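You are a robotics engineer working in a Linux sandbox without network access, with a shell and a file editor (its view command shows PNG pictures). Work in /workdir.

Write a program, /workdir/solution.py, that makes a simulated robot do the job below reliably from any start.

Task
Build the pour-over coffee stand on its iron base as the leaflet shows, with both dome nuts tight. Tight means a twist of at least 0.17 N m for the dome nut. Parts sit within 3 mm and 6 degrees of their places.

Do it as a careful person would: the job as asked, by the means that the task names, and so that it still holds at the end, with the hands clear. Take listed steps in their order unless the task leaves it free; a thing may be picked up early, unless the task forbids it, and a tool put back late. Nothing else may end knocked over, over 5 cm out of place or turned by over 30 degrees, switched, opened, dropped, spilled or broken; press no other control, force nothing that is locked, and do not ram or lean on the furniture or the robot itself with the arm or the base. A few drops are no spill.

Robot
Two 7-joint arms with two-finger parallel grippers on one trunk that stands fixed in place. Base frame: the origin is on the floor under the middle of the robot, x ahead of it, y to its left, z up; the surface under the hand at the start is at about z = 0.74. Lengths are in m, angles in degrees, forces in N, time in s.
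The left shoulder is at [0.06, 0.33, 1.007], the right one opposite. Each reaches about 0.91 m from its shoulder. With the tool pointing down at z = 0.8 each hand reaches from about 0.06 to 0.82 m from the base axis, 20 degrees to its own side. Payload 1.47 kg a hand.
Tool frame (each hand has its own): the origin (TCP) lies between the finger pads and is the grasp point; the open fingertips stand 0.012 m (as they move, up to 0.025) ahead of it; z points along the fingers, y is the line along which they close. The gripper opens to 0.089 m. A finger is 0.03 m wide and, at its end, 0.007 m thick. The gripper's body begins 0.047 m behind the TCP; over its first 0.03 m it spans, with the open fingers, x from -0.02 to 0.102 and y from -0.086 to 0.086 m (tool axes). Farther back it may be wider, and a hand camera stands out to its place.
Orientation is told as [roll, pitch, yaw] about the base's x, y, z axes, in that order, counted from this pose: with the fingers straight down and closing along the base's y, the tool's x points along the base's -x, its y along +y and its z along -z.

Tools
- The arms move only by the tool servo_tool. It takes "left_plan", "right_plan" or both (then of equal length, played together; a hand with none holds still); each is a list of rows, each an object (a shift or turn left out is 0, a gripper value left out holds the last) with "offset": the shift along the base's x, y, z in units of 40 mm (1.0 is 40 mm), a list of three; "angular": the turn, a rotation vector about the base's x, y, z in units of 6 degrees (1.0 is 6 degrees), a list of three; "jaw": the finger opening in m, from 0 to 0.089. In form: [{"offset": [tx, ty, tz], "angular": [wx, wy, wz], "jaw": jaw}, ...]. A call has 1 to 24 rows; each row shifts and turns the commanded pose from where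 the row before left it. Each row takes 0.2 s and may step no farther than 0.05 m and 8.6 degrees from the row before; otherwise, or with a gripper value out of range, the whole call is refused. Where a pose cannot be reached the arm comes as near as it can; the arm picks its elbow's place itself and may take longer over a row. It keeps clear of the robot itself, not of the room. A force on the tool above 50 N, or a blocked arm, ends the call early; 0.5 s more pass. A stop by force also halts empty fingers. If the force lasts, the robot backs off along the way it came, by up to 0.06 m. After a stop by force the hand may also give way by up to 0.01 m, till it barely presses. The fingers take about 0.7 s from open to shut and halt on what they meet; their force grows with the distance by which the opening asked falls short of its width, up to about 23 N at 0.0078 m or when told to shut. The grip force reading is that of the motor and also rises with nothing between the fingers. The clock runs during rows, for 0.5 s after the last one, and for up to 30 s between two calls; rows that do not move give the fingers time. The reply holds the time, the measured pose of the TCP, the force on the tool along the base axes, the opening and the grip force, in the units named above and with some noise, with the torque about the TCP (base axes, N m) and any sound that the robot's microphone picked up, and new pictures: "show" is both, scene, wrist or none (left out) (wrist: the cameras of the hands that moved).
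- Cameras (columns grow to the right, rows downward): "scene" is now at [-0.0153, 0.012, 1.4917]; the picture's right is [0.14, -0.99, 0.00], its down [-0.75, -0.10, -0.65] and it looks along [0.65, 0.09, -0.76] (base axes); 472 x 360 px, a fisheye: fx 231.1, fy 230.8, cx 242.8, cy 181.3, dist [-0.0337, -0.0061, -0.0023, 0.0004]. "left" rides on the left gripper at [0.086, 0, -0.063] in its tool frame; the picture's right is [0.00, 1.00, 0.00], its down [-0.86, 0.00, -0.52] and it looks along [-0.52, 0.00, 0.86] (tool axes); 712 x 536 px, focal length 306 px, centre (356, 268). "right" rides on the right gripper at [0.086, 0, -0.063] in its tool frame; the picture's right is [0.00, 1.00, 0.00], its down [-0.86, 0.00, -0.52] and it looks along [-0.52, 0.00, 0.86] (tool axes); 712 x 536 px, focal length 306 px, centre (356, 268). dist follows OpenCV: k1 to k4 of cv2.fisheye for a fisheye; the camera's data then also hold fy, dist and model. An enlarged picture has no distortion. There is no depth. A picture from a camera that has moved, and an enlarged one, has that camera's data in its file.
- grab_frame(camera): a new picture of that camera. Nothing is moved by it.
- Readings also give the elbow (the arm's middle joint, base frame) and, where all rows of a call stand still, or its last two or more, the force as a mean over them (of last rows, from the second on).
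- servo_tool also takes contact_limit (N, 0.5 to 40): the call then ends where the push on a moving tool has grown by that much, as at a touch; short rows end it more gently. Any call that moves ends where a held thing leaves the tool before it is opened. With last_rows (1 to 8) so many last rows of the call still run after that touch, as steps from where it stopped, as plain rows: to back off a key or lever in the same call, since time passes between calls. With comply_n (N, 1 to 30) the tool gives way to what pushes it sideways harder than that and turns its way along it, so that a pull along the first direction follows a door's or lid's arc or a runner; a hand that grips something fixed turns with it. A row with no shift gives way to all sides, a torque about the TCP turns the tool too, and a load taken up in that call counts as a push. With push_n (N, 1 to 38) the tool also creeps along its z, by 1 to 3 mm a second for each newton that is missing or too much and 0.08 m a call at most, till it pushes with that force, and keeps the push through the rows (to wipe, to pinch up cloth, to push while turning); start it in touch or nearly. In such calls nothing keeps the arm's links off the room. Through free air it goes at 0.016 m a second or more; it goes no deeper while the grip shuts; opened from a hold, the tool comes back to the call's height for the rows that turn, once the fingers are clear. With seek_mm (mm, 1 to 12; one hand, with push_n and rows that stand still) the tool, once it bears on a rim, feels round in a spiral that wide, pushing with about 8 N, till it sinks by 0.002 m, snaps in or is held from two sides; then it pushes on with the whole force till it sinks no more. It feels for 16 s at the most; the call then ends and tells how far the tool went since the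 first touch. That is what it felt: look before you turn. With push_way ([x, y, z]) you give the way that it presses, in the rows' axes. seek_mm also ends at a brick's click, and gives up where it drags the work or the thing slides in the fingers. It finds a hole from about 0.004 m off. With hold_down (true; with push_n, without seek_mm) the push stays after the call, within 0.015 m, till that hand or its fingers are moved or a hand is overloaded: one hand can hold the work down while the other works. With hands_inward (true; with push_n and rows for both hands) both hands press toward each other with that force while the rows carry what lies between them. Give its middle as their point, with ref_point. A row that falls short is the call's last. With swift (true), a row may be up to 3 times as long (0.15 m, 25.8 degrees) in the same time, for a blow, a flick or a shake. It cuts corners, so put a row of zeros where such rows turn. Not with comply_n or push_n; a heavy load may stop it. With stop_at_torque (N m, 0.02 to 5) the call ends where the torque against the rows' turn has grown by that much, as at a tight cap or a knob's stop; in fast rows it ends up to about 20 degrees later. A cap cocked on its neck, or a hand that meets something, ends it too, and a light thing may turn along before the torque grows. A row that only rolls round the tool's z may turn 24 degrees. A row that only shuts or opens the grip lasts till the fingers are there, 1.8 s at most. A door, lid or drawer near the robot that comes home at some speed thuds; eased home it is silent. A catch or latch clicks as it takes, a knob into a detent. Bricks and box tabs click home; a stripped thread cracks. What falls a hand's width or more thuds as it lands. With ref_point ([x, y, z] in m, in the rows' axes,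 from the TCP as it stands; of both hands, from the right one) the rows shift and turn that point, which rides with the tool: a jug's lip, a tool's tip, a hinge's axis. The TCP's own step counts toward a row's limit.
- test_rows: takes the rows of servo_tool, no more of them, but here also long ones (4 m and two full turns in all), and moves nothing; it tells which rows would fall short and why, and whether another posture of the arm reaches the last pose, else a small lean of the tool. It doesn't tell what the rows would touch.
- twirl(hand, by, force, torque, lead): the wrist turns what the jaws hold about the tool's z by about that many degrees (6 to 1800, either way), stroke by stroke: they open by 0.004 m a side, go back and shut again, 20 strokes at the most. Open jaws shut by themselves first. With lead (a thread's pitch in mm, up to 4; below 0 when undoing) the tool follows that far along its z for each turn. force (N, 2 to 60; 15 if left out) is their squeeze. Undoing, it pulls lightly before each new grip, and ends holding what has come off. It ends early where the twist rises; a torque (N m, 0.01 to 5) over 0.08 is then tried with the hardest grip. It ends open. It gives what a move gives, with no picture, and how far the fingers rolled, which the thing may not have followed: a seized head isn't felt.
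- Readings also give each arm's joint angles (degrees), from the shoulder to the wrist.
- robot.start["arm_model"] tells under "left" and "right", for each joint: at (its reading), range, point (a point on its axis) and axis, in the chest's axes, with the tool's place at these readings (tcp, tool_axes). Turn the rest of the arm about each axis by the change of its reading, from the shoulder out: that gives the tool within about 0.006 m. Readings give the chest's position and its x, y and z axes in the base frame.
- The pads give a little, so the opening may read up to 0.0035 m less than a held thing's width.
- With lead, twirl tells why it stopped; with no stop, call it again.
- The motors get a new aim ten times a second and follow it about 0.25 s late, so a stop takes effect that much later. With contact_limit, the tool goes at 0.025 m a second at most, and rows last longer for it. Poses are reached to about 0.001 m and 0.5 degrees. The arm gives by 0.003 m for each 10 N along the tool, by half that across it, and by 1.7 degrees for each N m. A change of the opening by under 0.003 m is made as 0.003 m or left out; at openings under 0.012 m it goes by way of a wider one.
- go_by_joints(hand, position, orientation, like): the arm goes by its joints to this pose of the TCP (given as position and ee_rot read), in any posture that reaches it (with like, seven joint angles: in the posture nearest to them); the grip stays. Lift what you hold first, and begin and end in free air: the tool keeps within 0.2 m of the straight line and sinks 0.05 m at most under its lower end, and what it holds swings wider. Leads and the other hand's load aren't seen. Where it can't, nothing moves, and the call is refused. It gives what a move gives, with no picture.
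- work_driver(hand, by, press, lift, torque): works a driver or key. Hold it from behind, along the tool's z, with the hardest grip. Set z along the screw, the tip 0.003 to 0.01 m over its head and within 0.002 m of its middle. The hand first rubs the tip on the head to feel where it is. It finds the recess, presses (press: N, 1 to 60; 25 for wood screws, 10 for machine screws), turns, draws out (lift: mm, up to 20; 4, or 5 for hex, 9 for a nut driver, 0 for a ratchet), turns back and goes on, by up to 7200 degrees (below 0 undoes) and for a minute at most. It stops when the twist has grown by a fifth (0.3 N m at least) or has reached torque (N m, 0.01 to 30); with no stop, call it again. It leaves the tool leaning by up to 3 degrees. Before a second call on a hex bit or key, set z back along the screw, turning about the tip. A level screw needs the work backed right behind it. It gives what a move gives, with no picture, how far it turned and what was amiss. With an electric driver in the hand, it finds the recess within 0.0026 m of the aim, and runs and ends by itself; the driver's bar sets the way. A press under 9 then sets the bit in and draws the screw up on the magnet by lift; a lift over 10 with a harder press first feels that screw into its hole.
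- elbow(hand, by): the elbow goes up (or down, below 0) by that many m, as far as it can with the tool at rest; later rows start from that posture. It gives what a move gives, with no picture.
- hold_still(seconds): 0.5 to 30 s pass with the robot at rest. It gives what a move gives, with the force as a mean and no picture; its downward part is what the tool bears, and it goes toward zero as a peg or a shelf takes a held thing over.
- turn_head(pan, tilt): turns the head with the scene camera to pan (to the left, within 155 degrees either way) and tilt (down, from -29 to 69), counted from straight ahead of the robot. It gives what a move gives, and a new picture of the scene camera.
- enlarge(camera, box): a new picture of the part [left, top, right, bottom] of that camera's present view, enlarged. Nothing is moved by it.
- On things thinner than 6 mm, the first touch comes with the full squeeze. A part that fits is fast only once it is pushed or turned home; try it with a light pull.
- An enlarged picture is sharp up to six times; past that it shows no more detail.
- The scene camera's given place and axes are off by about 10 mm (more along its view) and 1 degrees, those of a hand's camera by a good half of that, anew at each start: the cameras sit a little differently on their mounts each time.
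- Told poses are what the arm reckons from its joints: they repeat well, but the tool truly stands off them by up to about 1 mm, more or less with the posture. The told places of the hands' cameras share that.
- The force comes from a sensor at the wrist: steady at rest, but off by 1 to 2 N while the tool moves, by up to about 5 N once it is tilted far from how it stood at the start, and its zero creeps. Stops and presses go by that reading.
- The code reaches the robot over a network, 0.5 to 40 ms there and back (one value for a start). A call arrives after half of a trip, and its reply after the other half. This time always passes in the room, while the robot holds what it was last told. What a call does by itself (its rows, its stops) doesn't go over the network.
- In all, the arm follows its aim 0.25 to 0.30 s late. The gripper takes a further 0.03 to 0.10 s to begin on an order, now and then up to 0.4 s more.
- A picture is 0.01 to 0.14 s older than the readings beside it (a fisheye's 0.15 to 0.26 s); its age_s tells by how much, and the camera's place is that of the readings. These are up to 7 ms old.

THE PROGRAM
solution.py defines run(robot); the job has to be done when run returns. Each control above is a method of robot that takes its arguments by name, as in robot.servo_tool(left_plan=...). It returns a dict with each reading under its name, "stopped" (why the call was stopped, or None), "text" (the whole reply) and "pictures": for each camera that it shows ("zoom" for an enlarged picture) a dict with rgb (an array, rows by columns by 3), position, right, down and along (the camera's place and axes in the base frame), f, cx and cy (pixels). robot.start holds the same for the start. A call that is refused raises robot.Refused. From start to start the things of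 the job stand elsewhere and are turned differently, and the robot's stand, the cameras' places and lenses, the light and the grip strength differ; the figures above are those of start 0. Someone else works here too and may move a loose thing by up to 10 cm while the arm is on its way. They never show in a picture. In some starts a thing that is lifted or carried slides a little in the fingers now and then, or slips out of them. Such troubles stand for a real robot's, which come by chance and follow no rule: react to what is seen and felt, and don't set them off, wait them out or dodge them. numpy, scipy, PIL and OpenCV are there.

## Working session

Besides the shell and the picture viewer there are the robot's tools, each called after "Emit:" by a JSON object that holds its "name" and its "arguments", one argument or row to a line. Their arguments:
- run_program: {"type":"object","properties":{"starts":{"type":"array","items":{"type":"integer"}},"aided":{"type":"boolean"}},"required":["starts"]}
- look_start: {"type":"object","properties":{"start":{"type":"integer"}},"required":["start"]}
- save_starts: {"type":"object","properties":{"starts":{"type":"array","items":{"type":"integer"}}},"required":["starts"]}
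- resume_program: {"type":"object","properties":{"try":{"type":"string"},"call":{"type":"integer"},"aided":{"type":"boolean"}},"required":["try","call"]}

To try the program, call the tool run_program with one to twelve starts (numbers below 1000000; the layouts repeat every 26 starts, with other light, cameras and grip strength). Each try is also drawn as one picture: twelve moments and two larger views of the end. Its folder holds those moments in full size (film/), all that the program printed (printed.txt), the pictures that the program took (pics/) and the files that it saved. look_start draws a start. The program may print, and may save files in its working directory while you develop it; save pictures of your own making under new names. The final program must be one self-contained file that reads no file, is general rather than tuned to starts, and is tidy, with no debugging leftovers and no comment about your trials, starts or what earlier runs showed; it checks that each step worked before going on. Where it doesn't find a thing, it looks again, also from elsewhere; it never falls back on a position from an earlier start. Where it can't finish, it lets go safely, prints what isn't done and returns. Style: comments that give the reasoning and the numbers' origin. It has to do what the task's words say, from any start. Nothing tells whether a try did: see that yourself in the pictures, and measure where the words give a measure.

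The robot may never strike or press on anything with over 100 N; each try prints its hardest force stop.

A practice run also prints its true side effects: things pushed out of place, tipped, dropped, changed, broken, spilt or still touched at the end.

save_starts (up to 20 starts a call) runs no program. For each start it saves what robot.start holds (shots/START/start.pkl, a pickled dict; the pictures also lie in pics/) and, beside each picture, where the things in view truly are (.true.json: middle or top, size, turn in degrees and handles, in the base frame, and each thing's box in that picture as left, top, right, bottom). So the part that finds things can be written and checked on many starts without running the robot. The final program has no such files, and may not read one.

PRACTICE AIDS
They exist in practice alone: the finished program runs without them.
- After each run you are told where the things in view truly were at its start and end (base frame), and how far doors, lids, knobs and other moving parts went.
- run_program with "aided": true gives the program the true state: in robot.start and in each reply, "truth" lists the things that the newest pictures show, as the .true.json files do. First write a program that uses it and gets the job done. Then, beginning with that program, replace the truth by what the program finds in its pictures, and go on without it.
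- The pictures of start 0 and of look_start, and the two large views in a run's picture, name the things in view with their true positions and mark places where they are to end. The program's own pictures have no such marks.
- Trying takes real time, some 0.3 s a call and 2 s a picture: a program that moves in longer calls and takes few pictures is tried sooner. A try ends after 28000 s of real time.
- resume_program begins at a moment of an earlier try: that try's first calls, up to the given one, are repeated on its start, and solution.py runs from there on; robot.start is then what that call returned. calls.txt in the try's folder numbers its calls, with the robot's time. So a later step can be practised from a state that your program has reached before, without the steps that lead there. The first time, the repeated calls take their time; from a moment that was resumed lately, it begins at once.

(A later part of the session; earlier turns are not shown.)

View /workdir/tmp/a.png

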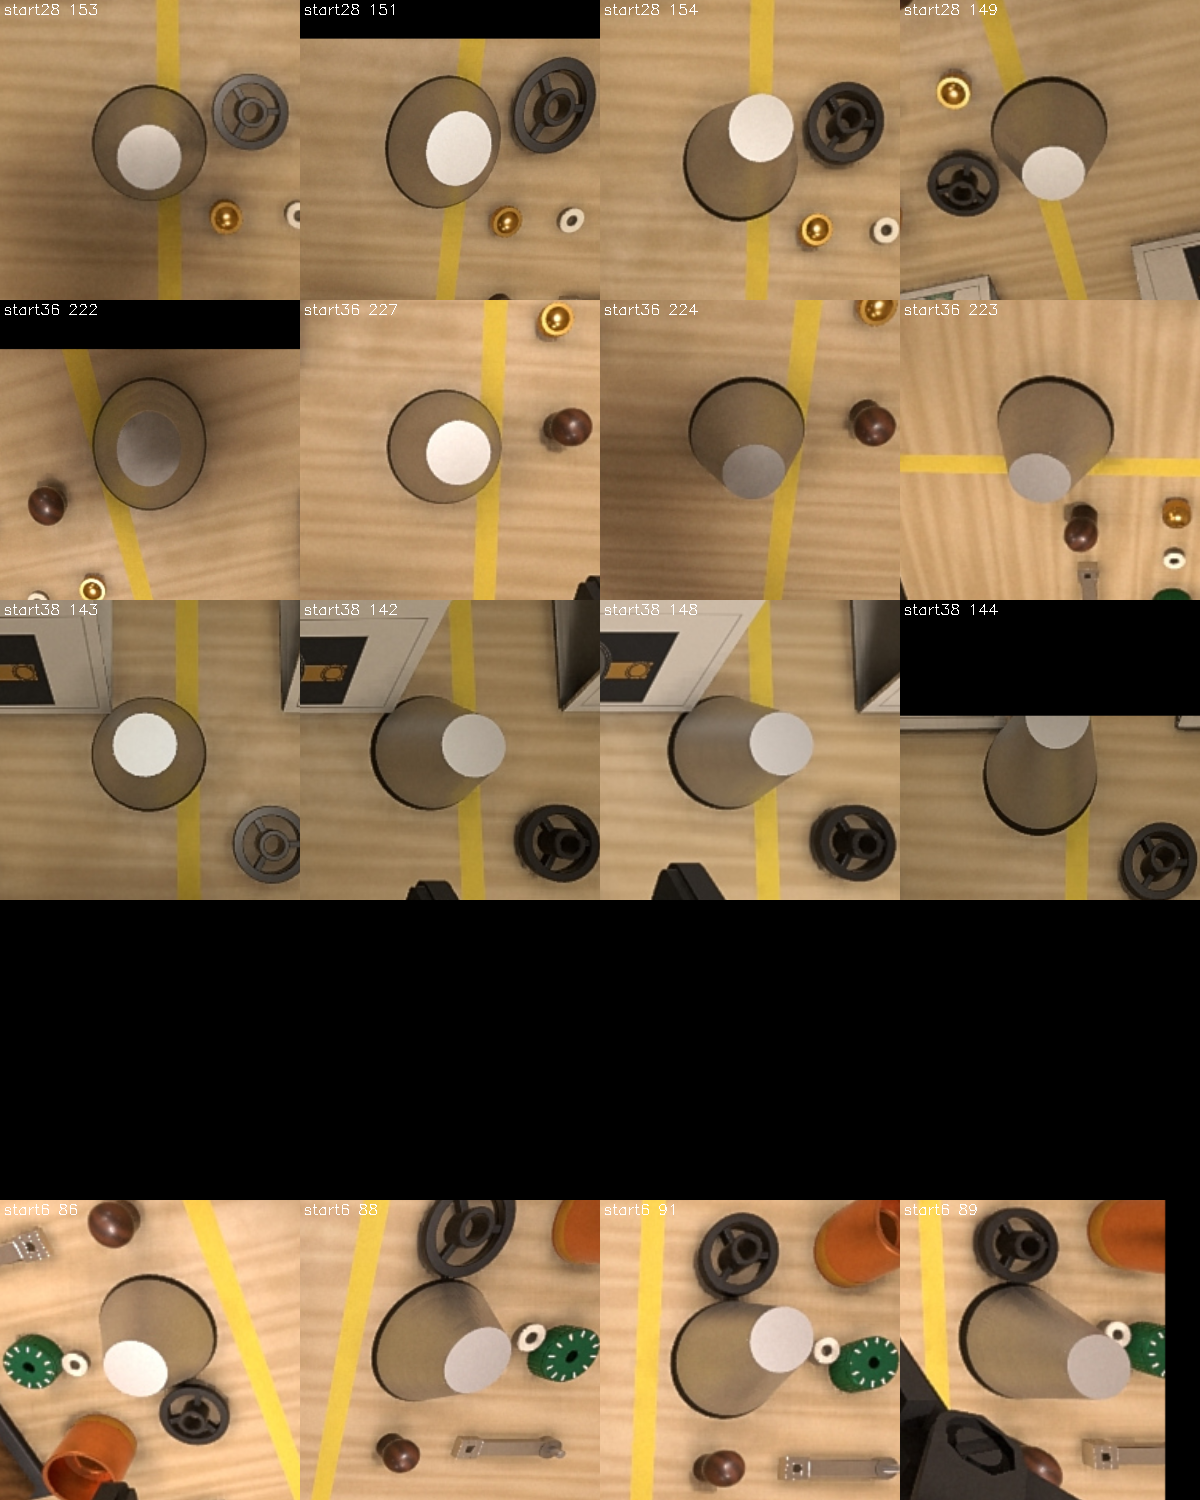

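```bash
cd /workdir && grep -h "  left\|DROP\|^PLAN\|feel<set_aside\|_sv<feel.*touch" runs/021_start35/log.txt | cut -c1-110 | grep -v "_sv<feel"; grep -n "DROP at" -B2 runs/021_start35/log.txt | grep -v "DROP\|^--" | sed -E 's/ T \[[^]]*\]//' | cut -c1-220; echo; grep -n "DROP at" -B1 runs/021_start33/log.txt | grep -v "DROP\|^--" | sed -E 's/ T \[[^]]*\]//'| cut -c1-220; ls runs/021_start35; grep -h "side eff\|dropped" runs/018*/*.txt | head -5 | cut -c1-300
```

```text
PLAN post left 5.3 grip 0 0 270 (774.1 220.7 747.8) yaw -0.8 lean 0.0 
DROP at (637.3 35.4 980.1) yaw -3.4 lean 144.8
PLAN post left 12.8 grip 0 0 0 (773.2 158.3 746.9) yaw -2.1 lean 0.0 relay (610.0 -49.0 738.8) yaw 0.0 lean 0.
DROP at (773.1 158.6 979.4) yaw -1.1 lean 144.8
PLAN post right 12.8 grip 0 0 0 (657.5 58.7 753.5) yaw -4.8 lean 0.0 relay (610.0 -49.0 738.8) yaw 0.0 lean 0.
PLAN post right 12.8 grip 0 0 270 (610.0 -48.7 738.8) yaw 0.0 lean 0.0 
  left True True -0.28 [0.26 0.34]
PLAN post left 5.5 grip 15 180 0 (760.6 76.5 747.8) yaw 172.6 lean 78.2 relay (410.0 71.0 738.8) yaw 0.0 lean 
PLAN post left 12.7 grip 0 0 270 (410.0 71.4 739.1) yaw 0.0 lean 0.0 
  left True True 0.7 [1.68 0.9 ]
PLAN beaker left 12.7 grip 0 0 210 (699.6 350.8 739.7) yaw 2.1 lean 0.0 
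DROP at (681.9 263.2 989.2) yaw -24.7 lean 164.8
PLAN beaker left -3.5 grip 6 15 15 (715.1 285.3 766.6) yaw -56.9 lean 79.7 relay (410.0 225.0 768.8) yaw 90.0 
PLAN beaker left 11.3 grip 3 180 345 (411.7 224.3 769.1) yaw 90.0 lean 90.0 relay (410.0 271.0 739.1) yaw 0.0 
PLAN beaker right 12.2 grip 0 60 330 (409.5 271.7 739.1) yaw 0.0 lean 0.0 
  left True True 1.48 [-0.47  1.12]
PLAN bridge left 11.9 grip 0 180 180 (514.5 137.4 753.2) yaw 85.4 lean 0.0 
DROP at (566.1 138.3 914.6) yaw -94.5 lean 179.9
PLAN bridge left 11.5 grip 1 0 180 (516.4 137.0 753.2) yaw -94.4 lean 0.0 
  left True True 0.47 [ 0.55 -0.02]
PLAN nut left 10.1 grip 0 330 75 (418.9 170.3 740.3) yaw 1.2 lean 0.0 
  left True True 7.71 [ 0.45 -0.  ]
PLAN nut left 9.8 grip 0 90 90 (633.2 252.5 739.8) yaw 0.1 lean 0.0 
  left True True 7.2 [-0.    0.53]
PLAN dripper left 12.9 grip 0 315 105 (492.5 -55.3 739.8) yaw 0.7 lean 0.0 
DROP at (544.0 9.9 977.0) yaw -33.6 lean 160.2
PLAN dripper left 11.2 grip 2 345 0 (531.9 -15.8 767.3) yaw 38.3 lean 77.0 relay (410.0 162.7 768.3) yaw -90.0
PLAN dripper right 9.2 grip 0 90 195 (409.6 164.2 768.5) yaw -90.0 lean 76.0 
  left True True 0.81 [ 0.59 -0.5 ]
PLAN filter right 12.0 grip 0 105 0 (713.7 -85.9 739.5) yaw -1.1 lean 0.0 
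DROP at (664.7 -97.7 1041.5) yaw 104.0 lean 158.9
PLAN filter left 11.7 grip 1 330 30 (695.1 -93.2 739.6) yaw 105.6 lean 0.0 
  left True True -0.93 [-0.45  0.12]
55-58 t83 L _sv<travel  [774.0, 218.9, 980.1] F [-0.1, -0.3, -0.2] jaw 15.9/28 q [-7, 29, 20, 90, -29, 29, 28]  
56-59 t87 L _sv<travel  [637.3, 35.4, 980.1] F [-0.4, -0.2, 0.4] jaw 24.0/0 q [8, 16, 22, 106, -41, 31, 56]  ['heard: thud']
215-109 t179 L _sv<travel  [773.8, 158.6, 880.0] F [-0.3, 0.1, 0.4] jaw 15.9/28 q [11, 38, 2, 91, -27, 17, 35]  
216-110 t182 L _sv<travel  [773.1, 158.6, 979.4] F [0.0, 0.0, 0.8] jaw 24.0/0 q [9, 30, 6, 87, -22, 29, 28]  
508-271 t442 L _sv<travel  [699.3, 351.1, 989.4] F [0.1, 0.1, -0.4] jaw 59.1/28 q [0, 21, -1, 89, 0, 53, 0]  
509-272 t445 L _sv<travel  [681.9, 263.2, 989.2] F [0.2, 0.2, 0.3] jaw 66.9/0 q [0, 19, 5, 93, 4, 53, -22]  ['heard: thud']
737-392 t665 L _sv<travel  [514.2, 137.7, 915.2] F [0.3, 0.2, -2.4] jaw 69.9/28 q [6, 7, 17, 116, -2, 55, -69]  
738-393 t666 L _sv<travel  [566.1, 138.3, 914.6] F [0.2, 0.4, 0.3] jaw 77.1/0 q [5, 16, 16, 104, -5, 59, -70]  ['heard: thud']
888-527 t853 L _sv<travel  [522.9, -23.3, 976.5] F [-0.3, 0.8, -2.7] jaw 6.0/28 q [15, 26, 19, 83, 11, 75, -14]  
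889-528 t854 L _sv<travel  [544.0, 9.9, 977.0] F [-0.1, 0.5, -0.1] jaw 14.1/0 q [12, 23, 17, 86, 13, 72, -9]  ['heard: thud']
1085-625 t1017 R _sv<travel  [665.1, -97.5, 851.1] F [0.0, 0.2, -0.8] jaw 3.9/25 q [14, 29, 7, 104, -13, 26, -72]  
1086-626 t1020 R _sv<travel  [664.7, -97.7, 1041.5] F [-0.1, 0.5, -0.8] jaw 12.0/0 q [12, 17, 11, 89, -8, 52, -77]  ['heard: thud']

57-60 t87 R _sv<travel  [709.0, 14.1, 981.5] F [-0.2, -0.9, -0.1] jaw 24.0/0 q [4, 34, 26, 83, 5, 34, -35]  ['heard: thud']
357-223 t391 L _sv<travel  [492.2, 195.8, 988.8] F [-0.6, 0.2, 0.3] jaw 68.0/0 q [17, -14, 0, 133, -1, 46, 3]  
579-343 t617 L _sv<travel  [551.8, 34.0, 944.4] F [0.0, 0.2, 0.7] jaw 77.2/0 q [22, 14, 6, 105, 7, 51, -44]  
881-501 t872 R _sv<travel  [584.6, -96.6, 974.5] F [-0.9, -0.2, -0.3] jaw 14.9/0 q [36, 11, -7, 106, -18, 52, -26]  ['heard: thud']
1054-579 t1002 R _sv<travel  [647.5, -61.8, 1038.6] F [-0.7, 0.2, 0.3] jaw 11.9/0 q [28, 22, 1, 81, -18, 63, -35]  ['heard: thud']
calls.txt
data.pkl
film
film.png
log.txt
printed.txt
solution.py
```

```bash
cd /workdir && wc -l src/*.py && cat build.sh && df -h . | tail -1
```

```text
   78 src/a_head.py
  142 src/b_shapes.py
  283 src/c_vision.py
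  175 src/d_arm.py
  195 src/e_find.py
  146 src/f_plan.py
  509 src/g_job.py
   77 src/z_dev.py
 1605 total
#!/bin/bash
cd /workdir
if [ "$1" = dev ]; then cat src/[a-z]_*.py > solution.py; [ -n "$2" ] && cat "$2" >> solution.py
else cat src/[a-y]_*.py | grep -v '^ *D(' > solution.py; fi
python3 -m py_compile solution.py && wc -l solution.py
/dev/vda        252G  3.0G   79G   4% /
```

```bash
cd /workdir && cat src/a_head.py src/b_shapes.py src/c_vision.py
```

```text
"""Build the pour-over coffee stand: posts, beaker, bridge, dome nuts, dripper, filter.

The parts are found by fitting their outlines to the hand cameras' pictures. A held part is
measured again in the hand, by the camera that also sees its seat, so that the errors of camera
and arm cancel and a part that slid in the fingers is still set down right.
Lengths are in m and angles in degrees. A pose is a 4 x 4 matrix in the base frame.
"""
import copy
import dataclasses
import functools
import itertools
import math
from collections import Counter, namedtuple

import cv2
import numpy as np
from scipy import ndimage
from scipy.optimize import least_squares
from scipy.spatial import ConvexHull
from scipy.spatial.transform import Rotation

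MM = 0.001
UP = np.array([0.0, 0.0, 1.0])


class Trouble(Exception):
    """A step did not work out; the text says what was seen or felt."""


class Lost(Trouble):
    """A part was not found from any side, so trying again is of no use."""


# ---------------------------------------------------------------- poses

def shift(x=0.0, y=0.0, z=0.0):
    pose = np.eye(4)
    pose[:3, 3] = x, y, z
    return pose


def spin(x=0.0, y=0.0, z=0.0):
    """The turn by a rotation vector in degrees."""
    pose = np.eye(4)
    pose[:3, :3] = Rotation.from_rotvec([x, y, z], degrees=True).as_matrix()
    return pose


def apply(pose, points):
    return np.asarray(points) @ pose[:3, :3].T + pose[:3, 3]


def inverse(pose):
    return np.linalg.inv(pose)


def turn_between(a, b):
    """The rotation vector (base axes, degrees) that takes pose a's axes to pose b's."""
    return Rotation.from_matrix(b[:3, :3] @ a[:3, :3].T).as_rotvec(degrees=True)


def heading(vector):
    return math.degrees(math.atan2(vector[1], vector[0]))


def lean(pose):
    """The angle between the pose's z and the vertical."""
    return math.degrees(math.acos(np.clip(pose[2, 2], -1, 1)))


def apart(a, b):
    """The distance between two poses, seen from above."""
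    return float(np.linalg.norm(a[:2, 3] - b[:2, 3]))


def wrap(angle, period=360):
    return (angle + period / 2) % period - period / 2


# ---------------------------------------------------------------- the parts' shapes
# Sizes are in mm, measured on the parts from several calibrated views. A shape is a list of
# convex pieces; its origin lies in the middle of its underside, with z up.
# A cue weighs the relative steps of red, green and blue from outside to inside of an outline;
# relative steps do not depend on the light's brightness or the camera's colour cast.
BRASS = (1.0, 0.0, -1.0)     # more saturated than the wooden table
GOLD = (1.2, 0.0, -0.4)      # a bright brass rim against dark iron or shadow
DARK = (-0.6, -0.3, 0.0)     # iron and black plastic
WALNUT = (0.0, -0.6, -0.3)   # short of green and blue beside wood, iron and brass alike
GREEN = (-1.5, 1.5, 0.0)     # glaze
GLASS = (-4.0, 3.0, 1.0)     # only a tint, hence the high gain
CORK = (1.0, -1.5, -0.5)     # the beaker's band: redder and darker than glass and table
GLARE = (0.0, 0.0, 0.5)      # flat brass that mirrors a lamp
LIGHT = (0.8, 0.0, 0.0)      # a pale floor or wall inside a dark rim
RED = (3.0, -3.8, 0.8)       # walnut alone, and not the tape or a shadow
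GREY = (-1.5, 0.0, 1.5)      # steel mesh, less saturated than the table

# A solid piece hides the outlines of its fellows. A mark is a line drawn on the part; with a
# window, it shows only where it is seen through that opening. Of two cues, either will do.
Piece = namedtuple('Piece', 'corners cues solid window')


def block(half_x, half_y, z0, z1, x=0.0, y=0.0):
    return MM * np.array(list(itertools.product(
        (x - half_x, x + half_x), (y - half_y, y + half_y), {z0, z1})))


def lathe(*profile):
    """The corners of a round body with these (radius, height) pairs."""
    a = np.linspace(0, 2 * np.pi, 48, endpoint=False)
    return MM * np.vstack([np.c_[r * np.cos(a), r * np.sin(a), np.full(len(a), z)]
                           for r, z in profile])


def rounded(corners, radius):
    """The body, grown all round by the radius."""
    ways = np.array([way for way in itertools.product((-1, 0, 1), repeat=3) if any(way)])
    grown = np.vstack(corners[:, None] + MM * radius * ways / np.linalg.norm(ways, axis=1, keepdims=True))
    return grown[ConvexHull(grown).vertices]


def solid(corners, *cues):
    return Piece(corners, np.resize(cues, (2, 3)) if cues else None, True, None)


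def mark(corners, *cues, sign=1, window=None):
    return Piece(corners, sign * np.resize(cues, (2, 3)), False, window)


SOCKET_X, SOCKET_TOP, PLATE_TOP = 76 * MM, 38 * MM, 14 * MM
POST_WOOD, POST_TOP = 112 * MM, 132 * MM
BEAKER_TOP, BRIDGE_THICK = 92 * MM, 8 * MM

SHAPES = {
    'base': [solid(np.vstack([block(98, 50, 2, 12), block(96.5, 48.5, 0, 14)]), DARK)]
    + [piece for x in (-76, 76) for piece in (
        solid(block(11.35, 11.35, 14, 38, x)),
        mark(block(11.35, 11.35, 38, 38, x), GOLD),
        mark(block(8.35, 8.35, 38, 38, x), GOLD, sign=-1))]
    + [solid(lathe((33.6, 14), (33.6, 20))), mark(lathe((33.6, 20)), GOLD), mark(lathe((31, 20)), GOLD, sign=-1)],
    'post': [solid(rounded(block(6.8, 6.8, 1.2, 110.8), 1.2), WALNUT, BRASS),
             solid(lathe((3, 112), (3, 129), (2, 132))),
             mark(lathe((3, 112), (3, 129), (2, 132)), BRASS)],
    'beaker': [solid(lathe((29, 0), (30, 2), (30, 92)), GLASS, LIGHT)]
    + [mark(lathe((30.1, z)), CORK, np.negative(CORK)) for z in (56, 78)],
    'bridge': [solid(block(87.9, 10.9, 0.1, 7.9), BRASS, GLARE),
               solid(lathe((34, 0), (35, 1), (35, 7), (34, 8)), BRASS, GLARE)],
    'nut': [solid(lathe((12.2, 0), (12.2, 12.5)), BRASS),
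            solid(lathe((10.2, 12.5), (9.4, 15.4), (7.2, 18.4), (3.9, 20.3), (0, 21)), BRASS)],
    # Both cones mirror the table, so their rims and floors are the lines to go by.
    'dripper': [solid(lathe((28.2, 16), (46, 65.4))), solid(lathe((33, 10.5), (33, 13.5))),
                solid(lathe((24.5, 0), (24.5, 10))),
                mark(lathe((45.8, 65.3)), GREEN), mark(lathe((42.5, 66.5)), LIGHT, sign=-1),
                mark(lathe((23.1, 16.2)), LIGHT, window=lathe((42, 66.5)))],
    'filter': [solid(lathe((21.5, 0), (45.8, 64.8))),
               mark(lathe((43, 58.3), (45.8, 64.8)), DARK, np.negative(GREEN)),
               mark(lathe((41, 58.6)), LIGHT, window=lathe((43, 64.8))),
               mark(lathe((20.5, 2.3)), LIGHT, window=lathe((42, 64.8)))],
    # These are only kept clear of. A neighbour's place and the leaflet begin at x = 0.
    'holder': [solid(block(57, 28, 0, 8)), solid(block(47, 17, 8, 32))],
    'rest': [solid(block(59, 6, 0, 5)), solid(block(6, 24, 0, 14, 59)), solid(block(6, 24, 0, 14, -59))],
    'neighbour': [solid(block(200, 600, 0, 60, 225)), solid(block(200, 600, 0, 160, 360))],
    'leaflet': [solid(np.vstack([block(90, 800, 0, 0, 90), block(1, 800, 280, 280, 90)]))],
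}
# A part that has fallen over shows its side, and may lie against any background.
TOPPLED = {
    'post': [solid(SHAPES['post'][0].corners, RED), *SHAPES['post'][1:]],
    'dripper': [solid(piece.corners, GREEN) for piece in SHAPES['dripper'] if piece.solid],
    'filter': [solid(SHAPES['filter'][0].corners, GREY, DARK), SHAPES['filter'][1]],
}


def shape_at(kind, pose):
    return TOPPLED[kind] if kind in TOPPLED and lean(pose) > 45 else SHAPES[kind]


OPEN = 0.089


def tip_ahead(opening):
    """How far the fingertips stand ahead of the TCP: they swing on 55 mm links."""
    return math.sqrt(0.055 ** 2 - (opening / 2 - 0.009) ** 2) - 0.030


def finger_blocks(opening, sizes=((16, 7, 0, 16), (16, 13, 16, 42), (19, 24, 42, 55), (20, 41, 55, 85))):
    """Both fingers in the tool frame, from the tip to the knuckle.

    Each block has a half width, a thickness, and how far behind the tip it begins and ends.
    """
    half, tip = opening / 2 / MM, tip_ahead(opening) / MM
    return [block(width, thick / 2, tip - back, tip - front, y=side * (half + thick / 2))
            for side in (-1, 1) for width, thick, front, back in sizes]


def filled(bodies):
    """Points at most 12 mm apart all through the boxes round these bodies."""
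    return np.vstack([list(itertools.product(*(np.linspace(a, b, int((b - a) / 0.012) + 2)
                                                for a, b in zip(body.min(0), body.max(0)))))
                      for body in bodies])


@functools.lru_cache(None)
def hand_points(opening, width):
    """The hand in the tool frame, open and shut on this width, as measured with the other hand's camera."""
    tip = tip_ahead(opening) / MM
    body = filled(finger_blocks(opening) + finger_blocks(width)[::4] + [
        block(11, 55 + 0.37 * opening / MM, tip - 90, tip - 55),            # knuckles
        block(26, 54, -85, -47), block(39, 54, -160, -85),                  # body
        block(13, 18, -121, -77, x=-43),                                    # cable box
        block(25, 9, -125, -85, x=55), block(21, 17, -100, -55, x=91),      # bracket and camera
        block(50, 50, -260, -160)])                                         # wrist
    # The last bend of the arm may stand out to any side.
    return np.vstack([body, lathe((85, -205), (115, -215), (120, -250), (110, -290))])


@functools.lru_cache(None)
def facets(kind):
    """For each solid piece of a shape: its box and the planes of its faces."""
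    return [(piece.corners.min(0), piece.corners.max(0),
             np.unique(ConvexHull(piece.corners).equations.round(6), axis=0))
            for piece in SHAPES[kind] if piece.solid]

# ---------------------------------------------------------------- seeing

def told_camera(picture):
    pose = shift(*picture['position'])
    axes = np.column_stack([picture['right'], picture['down'], picture['along']])
    pose[:3, :3] = Rotation.from_matrix(axes).as_matrix()
    return pose


class View:
    """A picture with its camera; eye is the camera's pose in the tool frame."""

    def __init__(self, picture, tool, eye, opening):
        self.f, self.centre = picture['f'], np.array([picture['cx'], picture['cy']])
        self.rgb, self.tool, self.opening = picture['rgb'], tool, opening
        self.size = np.array(self.rgb.shape[1::-1])
        # The offset keeps the grain of near-black pixels from counting as large relative steps.
        self.colour = cv2.GaussianBlur(self.rgb.astype(np.float32) + 12, (0, 0), 0.7)
        self.mount(eye)

    def mount(self, eye):
        self.pose = self.tool @ eye
        self.free = np.ones(self.rgb.shape[:2], np.uint8)
        self.free[max(0, int(self.centre[1] + 0.66 * self.f)):] = 0  # the camera's own housing
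        self.free = self.hiding([apply(self.tool, b) for b in finger_blocks(self.opening)]).free

    def local(self, points):
        return (points - self.pose[:3, 3]) @ self.pose[:3, :3]

    def project(self, points):
        p = self.local(points)
        return self.centre + self.f * p[..., :2] / np.maximum(p[..., 2:], 0.005)

    def scale(self, points):
        """Pixels per metre at these points."""
        return self.f / np.maximum(self.local(points)[..., 2], 0.005)

    def hull(self, corners):
        """The corners on a convex piece's outline, in order, and their pixels."""
        uv = self.project(corners).astype(np.float32)
        order = cv2.convexHull(uv, returnPoints=False).ravel()
        return corners[order], uv[order]

    def hiding(self, bodies):
        """This view with these convex bodies, and 2 pixels round them, no longer counted as free."""
        view, hidden = copy.copy(self), np.zeros_like(self.free)
        for corners in bodies:
            if self.local(corners)[:, 2].max() > 0.02:
                cv2.fillConvexPoly(hidden, np.int32(self.hull(corners)[1]), 1)
        view.free = self.free & (1 - cv2.dilate(hidden, np.ones((5, 5), np.uint8)))
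        return view


def watching(views, points):
    """The five views that show most of these points, the nearest first."""
    shown = {view: is_free(view.free, view.project(points[None])).mean() for view in views}
    ranked = sorted(views, key=lambda view: np.linalg.norm(view.pose[:2, 3] - points.mean(0)[:2]) - 0.3 * shown[view])
    return [view for view in ranked if shown[view] > 0.3][:5]


def sample(image, uv, border=cv2.BORDER_REPLICATE):
    """The image at a 2-D grid of pixel positions; a pixel's middle lies at +0.5."""
    return cv2.remap(image, np.float32(uv - 0.5), None, cv2.INTER_LINEAR, borderMode=border)


def is_free(mask, uv):
    return sample(mask, uv, cv2.BORDER_CONSTANT) > 0


def outside(polygon, points):
    """How far 2-D points lie beyond the sides of a convex polygon; below 0 inside it."""
    out = (np.roll(polygon, -1, 0) - polygon)[:, ::-1] * [1, -1]
    out = out / (np.linalg.norm(out, axis=1, keepdims=True) + 1e-9)
    return (points @ out.T - (polygon * out).sum(1)).max(1)


Outline = namedtuple('Outline', 'points normals cues')


def outline(shape, pose, view, mask, spacing):
    """Points on the shape's visible outlines, with outward normals in the picture and cues."""
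    hulls = [view.hull(apply(pose, piece.corners)) for piece in shape]
    found = []
    for piece, (corners, uv) in zip(shape, hulls):
        if piece.cues is None or len(uv) < 3 or view.local(corners)[:, 2].min() < 0.02:
            continue
        sides, edges = np.roll(corners, -1, 0) - corners, np.roll(uv, -1, 0) - uv
        lengths = np.linalg.norm(edges, axis=1) + 1e-9
        ends = np.cumsum(lengths)
        at = np.arange(0.5, ends[-1] / spacing) * spacing
        k = np.searchsorted(ends, at)
        points = corners[k] + sides[k] * (1 - (ends[k] - at) / lengths[k])[:, None]
        normals = edges[k, ::-1] * [1, -1] / lengths[k, None]
        if not len(points):
            continue
        pixels = view.project(points)
        keep = is_free(mask, pixels[None])[0]
        for other, (_, rim) in zip(shape, hulls):
            if piece.solid and other.solid and other is not piece:
                keep &= outside(rim, pixels) > 1
        if piece.window is not None:
            keep &= outside(view.hull(apply(pose, piece.window))[1], pixels) < 0
        found.append((points[keep], normals[keep], np.tile(piece.cues, (keep.sum(), 1, 1))))
    found = found or [(np.zeros((0, 3)), np.zeros((0, 2)), np.zeros((0, 2, 3)))]
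    return Outline(*map(np.vstack, zip(*found)))


EDGE = 0.08  # the least cue step that counts as an edge: above the grain and the wood's pattern


def clearest(changes, cues):
    """For each point's row of colour changes: the step in the better of the point's two cues."""
    return np.maximum(*(changes @ np.float32(cues[:, k, :, None]) for k in (0, 1)))[..., 0]


def nearest_edges(view, line, span):
    """For each outline point: how many pixels out along its normal the best edge lies."""
    steps = np.arange(-14, 15) / 12
    uv = view.project(line.points)[:, None] + line.normals[:, None] * (span[:, None] * steps)[..., None]
    colour = sample(view.colour, uv)
    change = (colour[:, :-4] - colour[:, 4:]) / colour.mean(1, keepdims=True)
    strength = clearest(change, line.cues)
    # The step is taken over a third of the span; a short span sees only part of a soft edge.
    strength *= np.maximum(1, 6 / span)[:, None]
    peak = np.zeros(strength.shape, bool)
    peak[:, 1:-1] = (strength[:, 1:-1] >= strength[:, :-2]) & (strength[:, 1:-1] > strength[:, 2:])
    merit = np.sqrt(np.maximum(strength, 0)) * peak * (1 - 0.5 * steps[2:-2] ** 2)
    k, n = np.clip(merit.argmax(1), 1, 23), np.arange(len(span))
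    before, best, after = strength[n, k - 1], strength[n, k], strength[n, k + 1]
    fraction = 0.5 * (after - before) / np.maximum(2 * best - before - after, 1e-6)
    return (k - 12 + np.clip(fraction, -1, 1)) / 12 * span, peak[n, k] & (best > EDGE)


Fit = namedtuple('Fit', 'pose support count')

# How far (mm) along and by how much (degrees) about x, y and z a fit may leave its first guess.
ON_TABLE = (20, 20, 1, 0.01, 0.01, 10)
UPRIGHT = (20, 20, 20, 0.01, 0.01, 10)
LOOSE = (20, 20, 20, 15, 15, 15)


def fit(shape, guess, views, freedom=ON_TABLE, spans=(3, 2, 1.2, 0.7, 0.5), frame=None):
    """Move the shape till its outlines lie on the pictures' edges.

    Each round looks for edges within a span (mm) of the outlines and solves for the pose by
    reweighted least squares. The freedom counts in the frame, or else in the base's axes.
    support is the share of the visible points that end on an edge.
    """
    prior = np.diag(1 / (np.array(freedom) * np.repeat([MM, math.radians(1)], 3)) ** 2)
    frame = shift(*guess[:3, 3]) if frame is None else frame
    pose, riding, support, count = frame, inverse(frame) @ guess, 0.0, 0
    for span in spans:
        rows = []
        for view in views:
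            spacing = np.clip(2 * MM * view.scale(guess[:3, 3]), 2.5, 6)
            line = outline(shape, pose @ riding, view, view.free, spacing)
            if not len(line.points):
                continue
            scale = view.scale(line.points)
            reach = np.maximum(span * MM * scale, 2.0)
            offset, seen = nearest_edges(view, line, reach)
            # The normal's direction in space: moving a point along it moves its pixel outward.
            p = view.local(line.points)
            way = np.c_[line.normals, -(line.normals * p[:, :2]).sum(1) / p[:, 2]] * scale[:, None]
            way = way @ view.pose[:3, :3].T @ pose[:3, :3]
            lever = np.cross(apply(inverse(pose), line.points), way)
            rows.append((np.c_[way, lever], offset, seen, reach, np.hypot(0.7, 0.2 * MM * scale)))
        if not rows:
            return Fit(guess, 0.0, 0)
        slope, offset, seen, reach, noise = map(np.concatenate, zip(*rows))
        gone = inverse(frame) @ pose
        gone = np.r_[gone[:3, 3], Rotation.from_matrix(gone[:3, :3]).as_rotvec()]
        step = np.zeros(6)
        for width in (0.8, 0.5, 0.3, 0.2, 0.2):
            miss = (offset - slope @ step) / np.maximum(width * reach, noise)
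            # Neighbouring points share their errors, so ten of them count as one.
            weight = seen / (1 + miss ** 2) ** 2 / noise ** 2 / 10
            step = np.linalg.solve(slope.T * weight @ slope + prior,
                                   slope.T * weight @ offset - prior @ gone)
        pose = pose @ shift(*step[:3]) @ spin(*np.degrees(step[3:]))
        support, count = np.mean(seen & (abs(offset - slope @ step) < 1.5 * noise)), len(seen)
    return Fit(pose @ riding, float(support), count)


def scan(shape, guesses, views, radius, step, axes=np.eye(3)[:2]):
    """Slide each guess over a grid along two axes; give (score, pose), the best guess first."""
    line = np.arange(-radius, radius + step / 2, step)
    grid = np.array(list(itertools.product(line, line))) @ axes
    totals = np.zeros((len(guesses), 2, len(grid)))
    for view in views:
        gap = max(1.0, step * view.scale(guesses[0][:3, 3]))
        if gap > 40:
            continue
        image = np.log(cv2.GaussianBlur(view.colour, (0, 0), 0.4 * gap))
        everywhere = np.ones_like(view.free)
        for total, guess in zip(totals, guesses):
            points, normals, cues = outline(shape, guess, view, everywhere, 3 * gap)
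            if len(points):
                uv = view.project(points[:, None] + grid)
                out = gap * normals[:, None]
                edge = clearest(sample(image, uv - out) - sample(image, uv + out), cues)
                free = is_free(view.free, uv)
                total += (np.clip(edge / (5 * EDGE), -1, 1) * free).sum(0), 0.8 * free.sum(0) + 0.2 * len(uv)
    scores = totals[:, 0] / (totals[:, 1] + 12)  # a handful of points proves little
    best = [(s.max(), shift(*grid[s.argmax()]) @ guess) for s, guess in zip(scores, guesses)]
    return sorted(best, key=lambda pair: -pair[0])


CELL = 3 * MM


def level_map(views, heights, area):
    """The area (x0, x1, y0, y1) from above: x, y and the log colour against the table's.

    The views are laid onto level planes at the given heights. They agree only about things that
    really are at those heights, so their median drops what merely lines up in one picture.
    """
    x, y = np.meshgrid(np.arange(area[0], area[1], CELL), np.arange(area[2], area[3], CELL), indexing='ij')
    layers = []
    for view, z in itertools.product(views, heights):
        uv = view.project(np.dstack([x, y, np.full(x.shape, z)]))
        layer, free = np.log(sample(view.colour, uv)), is_free(view.free, uv)
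        if free.any():
            layers.append(np.ma.array(layer - np.median(layer[free], axis=0), mask=np.dstack([~free] * 3)))
    colour = np.ma.median(np.ma.stack(layers), axis=0).filled(0) if layers else np.zeros(x.shape + (3,))
    return x, y, colour


def blobs(views, cue, heights, size, area):
    """Places in the area where a patch of this size stands out in the cue, the clearest first."""
    x, y, colour = level_map(views, heights, area)
    contrast = (ndimage.gaussian_filter(colour @ cue, 0.25 * size / CELL, mode='constant')
                - ndimage.gaussian_filter(colour @ cue, 0.8 * size / CELL, mode='constant'))
    peaks = np.flatnonzero(contrast == ndimage.maximum_filter(contrast, int(size / CELL) | 1))
    peaks = peaks[np.argsort(-contrast.flat[peaks])]
    return list(zip(x.flat[peaks], y.flat[peaks]))


def calibrate(views):
    """The camera's true place on its mount, from views of the same things from several sides.

    Two rays to one feature meet only if the mount is right. Returns the correction, or None if
    too few features agree.
    """
    sift, features = cv2.SIFT_create(2000, contrastThreshold=0.015), []
    for view in views:
        keys, words = sift.detectAndCompute(cv2.cvtColor(view.rgb, cv2.COLOR_RGB2GRAY), view.free)
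        if len(keys) > 10:
            # OpenCV's SIFT reports positions a quarter pixel short of this picture convention.
            uv = (np.array([key.pt for key in keys]) + 0.25 - view.centre) / view.f
            rays = np.c_[uv, np.ones(len(uv))]
            features.append((view.pose, rays / np.linalg.norm(rays, axis=1, keepdims=True),
                             np.sqrt(words / words.sum(1, keepdims=True))))
    pairs = [(told_a, rays_a[best.queryIdx], told_b, rays_b[best.trainIdx])
             for (told_a, rays_a, words_a), (told_b, rays_b, words_b) in itertools.combinations(features, 2)
             for best, second in cv2.BFMatcher().knnMatch(words_a, words_b, k=2)
             if best.distance < 0.75 * second.distance]
    if len(pairs) < 100:
        return None
    told_a, rays_a, told_b, rays_b = map(np.array, zip(*pairs))

    def mount(x):
        return shift(*x[:3] * MM) @ spin(*x[3:])

    def meet(x):
        """By how many pixels the rays of each pair miss, and how far away they pass."""
        a, b = told_a @ mount(x), told_b @ mount(x)
        u, v = np.einsum('nij,nj->ni', a[:, :3, :3], rays_a), np.einsum('nij,nj->ni', b[:, :3, :3], rays_b)
        base, across = b[:, :3, 3] - a[:, :3, 3], np.cross(u, v)
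        sine = np.linalg.norm(across, axis=1) + 1e-9
        far = np.array([(np.cross(base, ray) * across).sum(1) / sine ** 2 for ray in (v, u)])
        return (base * across).sum(1) / sine / np.hypot(*far) * views[0].f, far

    x = np.zeros(6)
    for gate, soft in ((15, 3), (4, 0.5), (1.5, 0.3)):
        miss, far = meet(x)
        keep = (abs(miss) < gate) & (far.min(0) > 0.1) & (far.max(0) < 0.8)
        if keep.sum() < 80:
            return None
        x = least_squares(lambda x: meet(x)[0][keep], x, loss='cauchy', f_scale=soft).x
    return mount(x)
```

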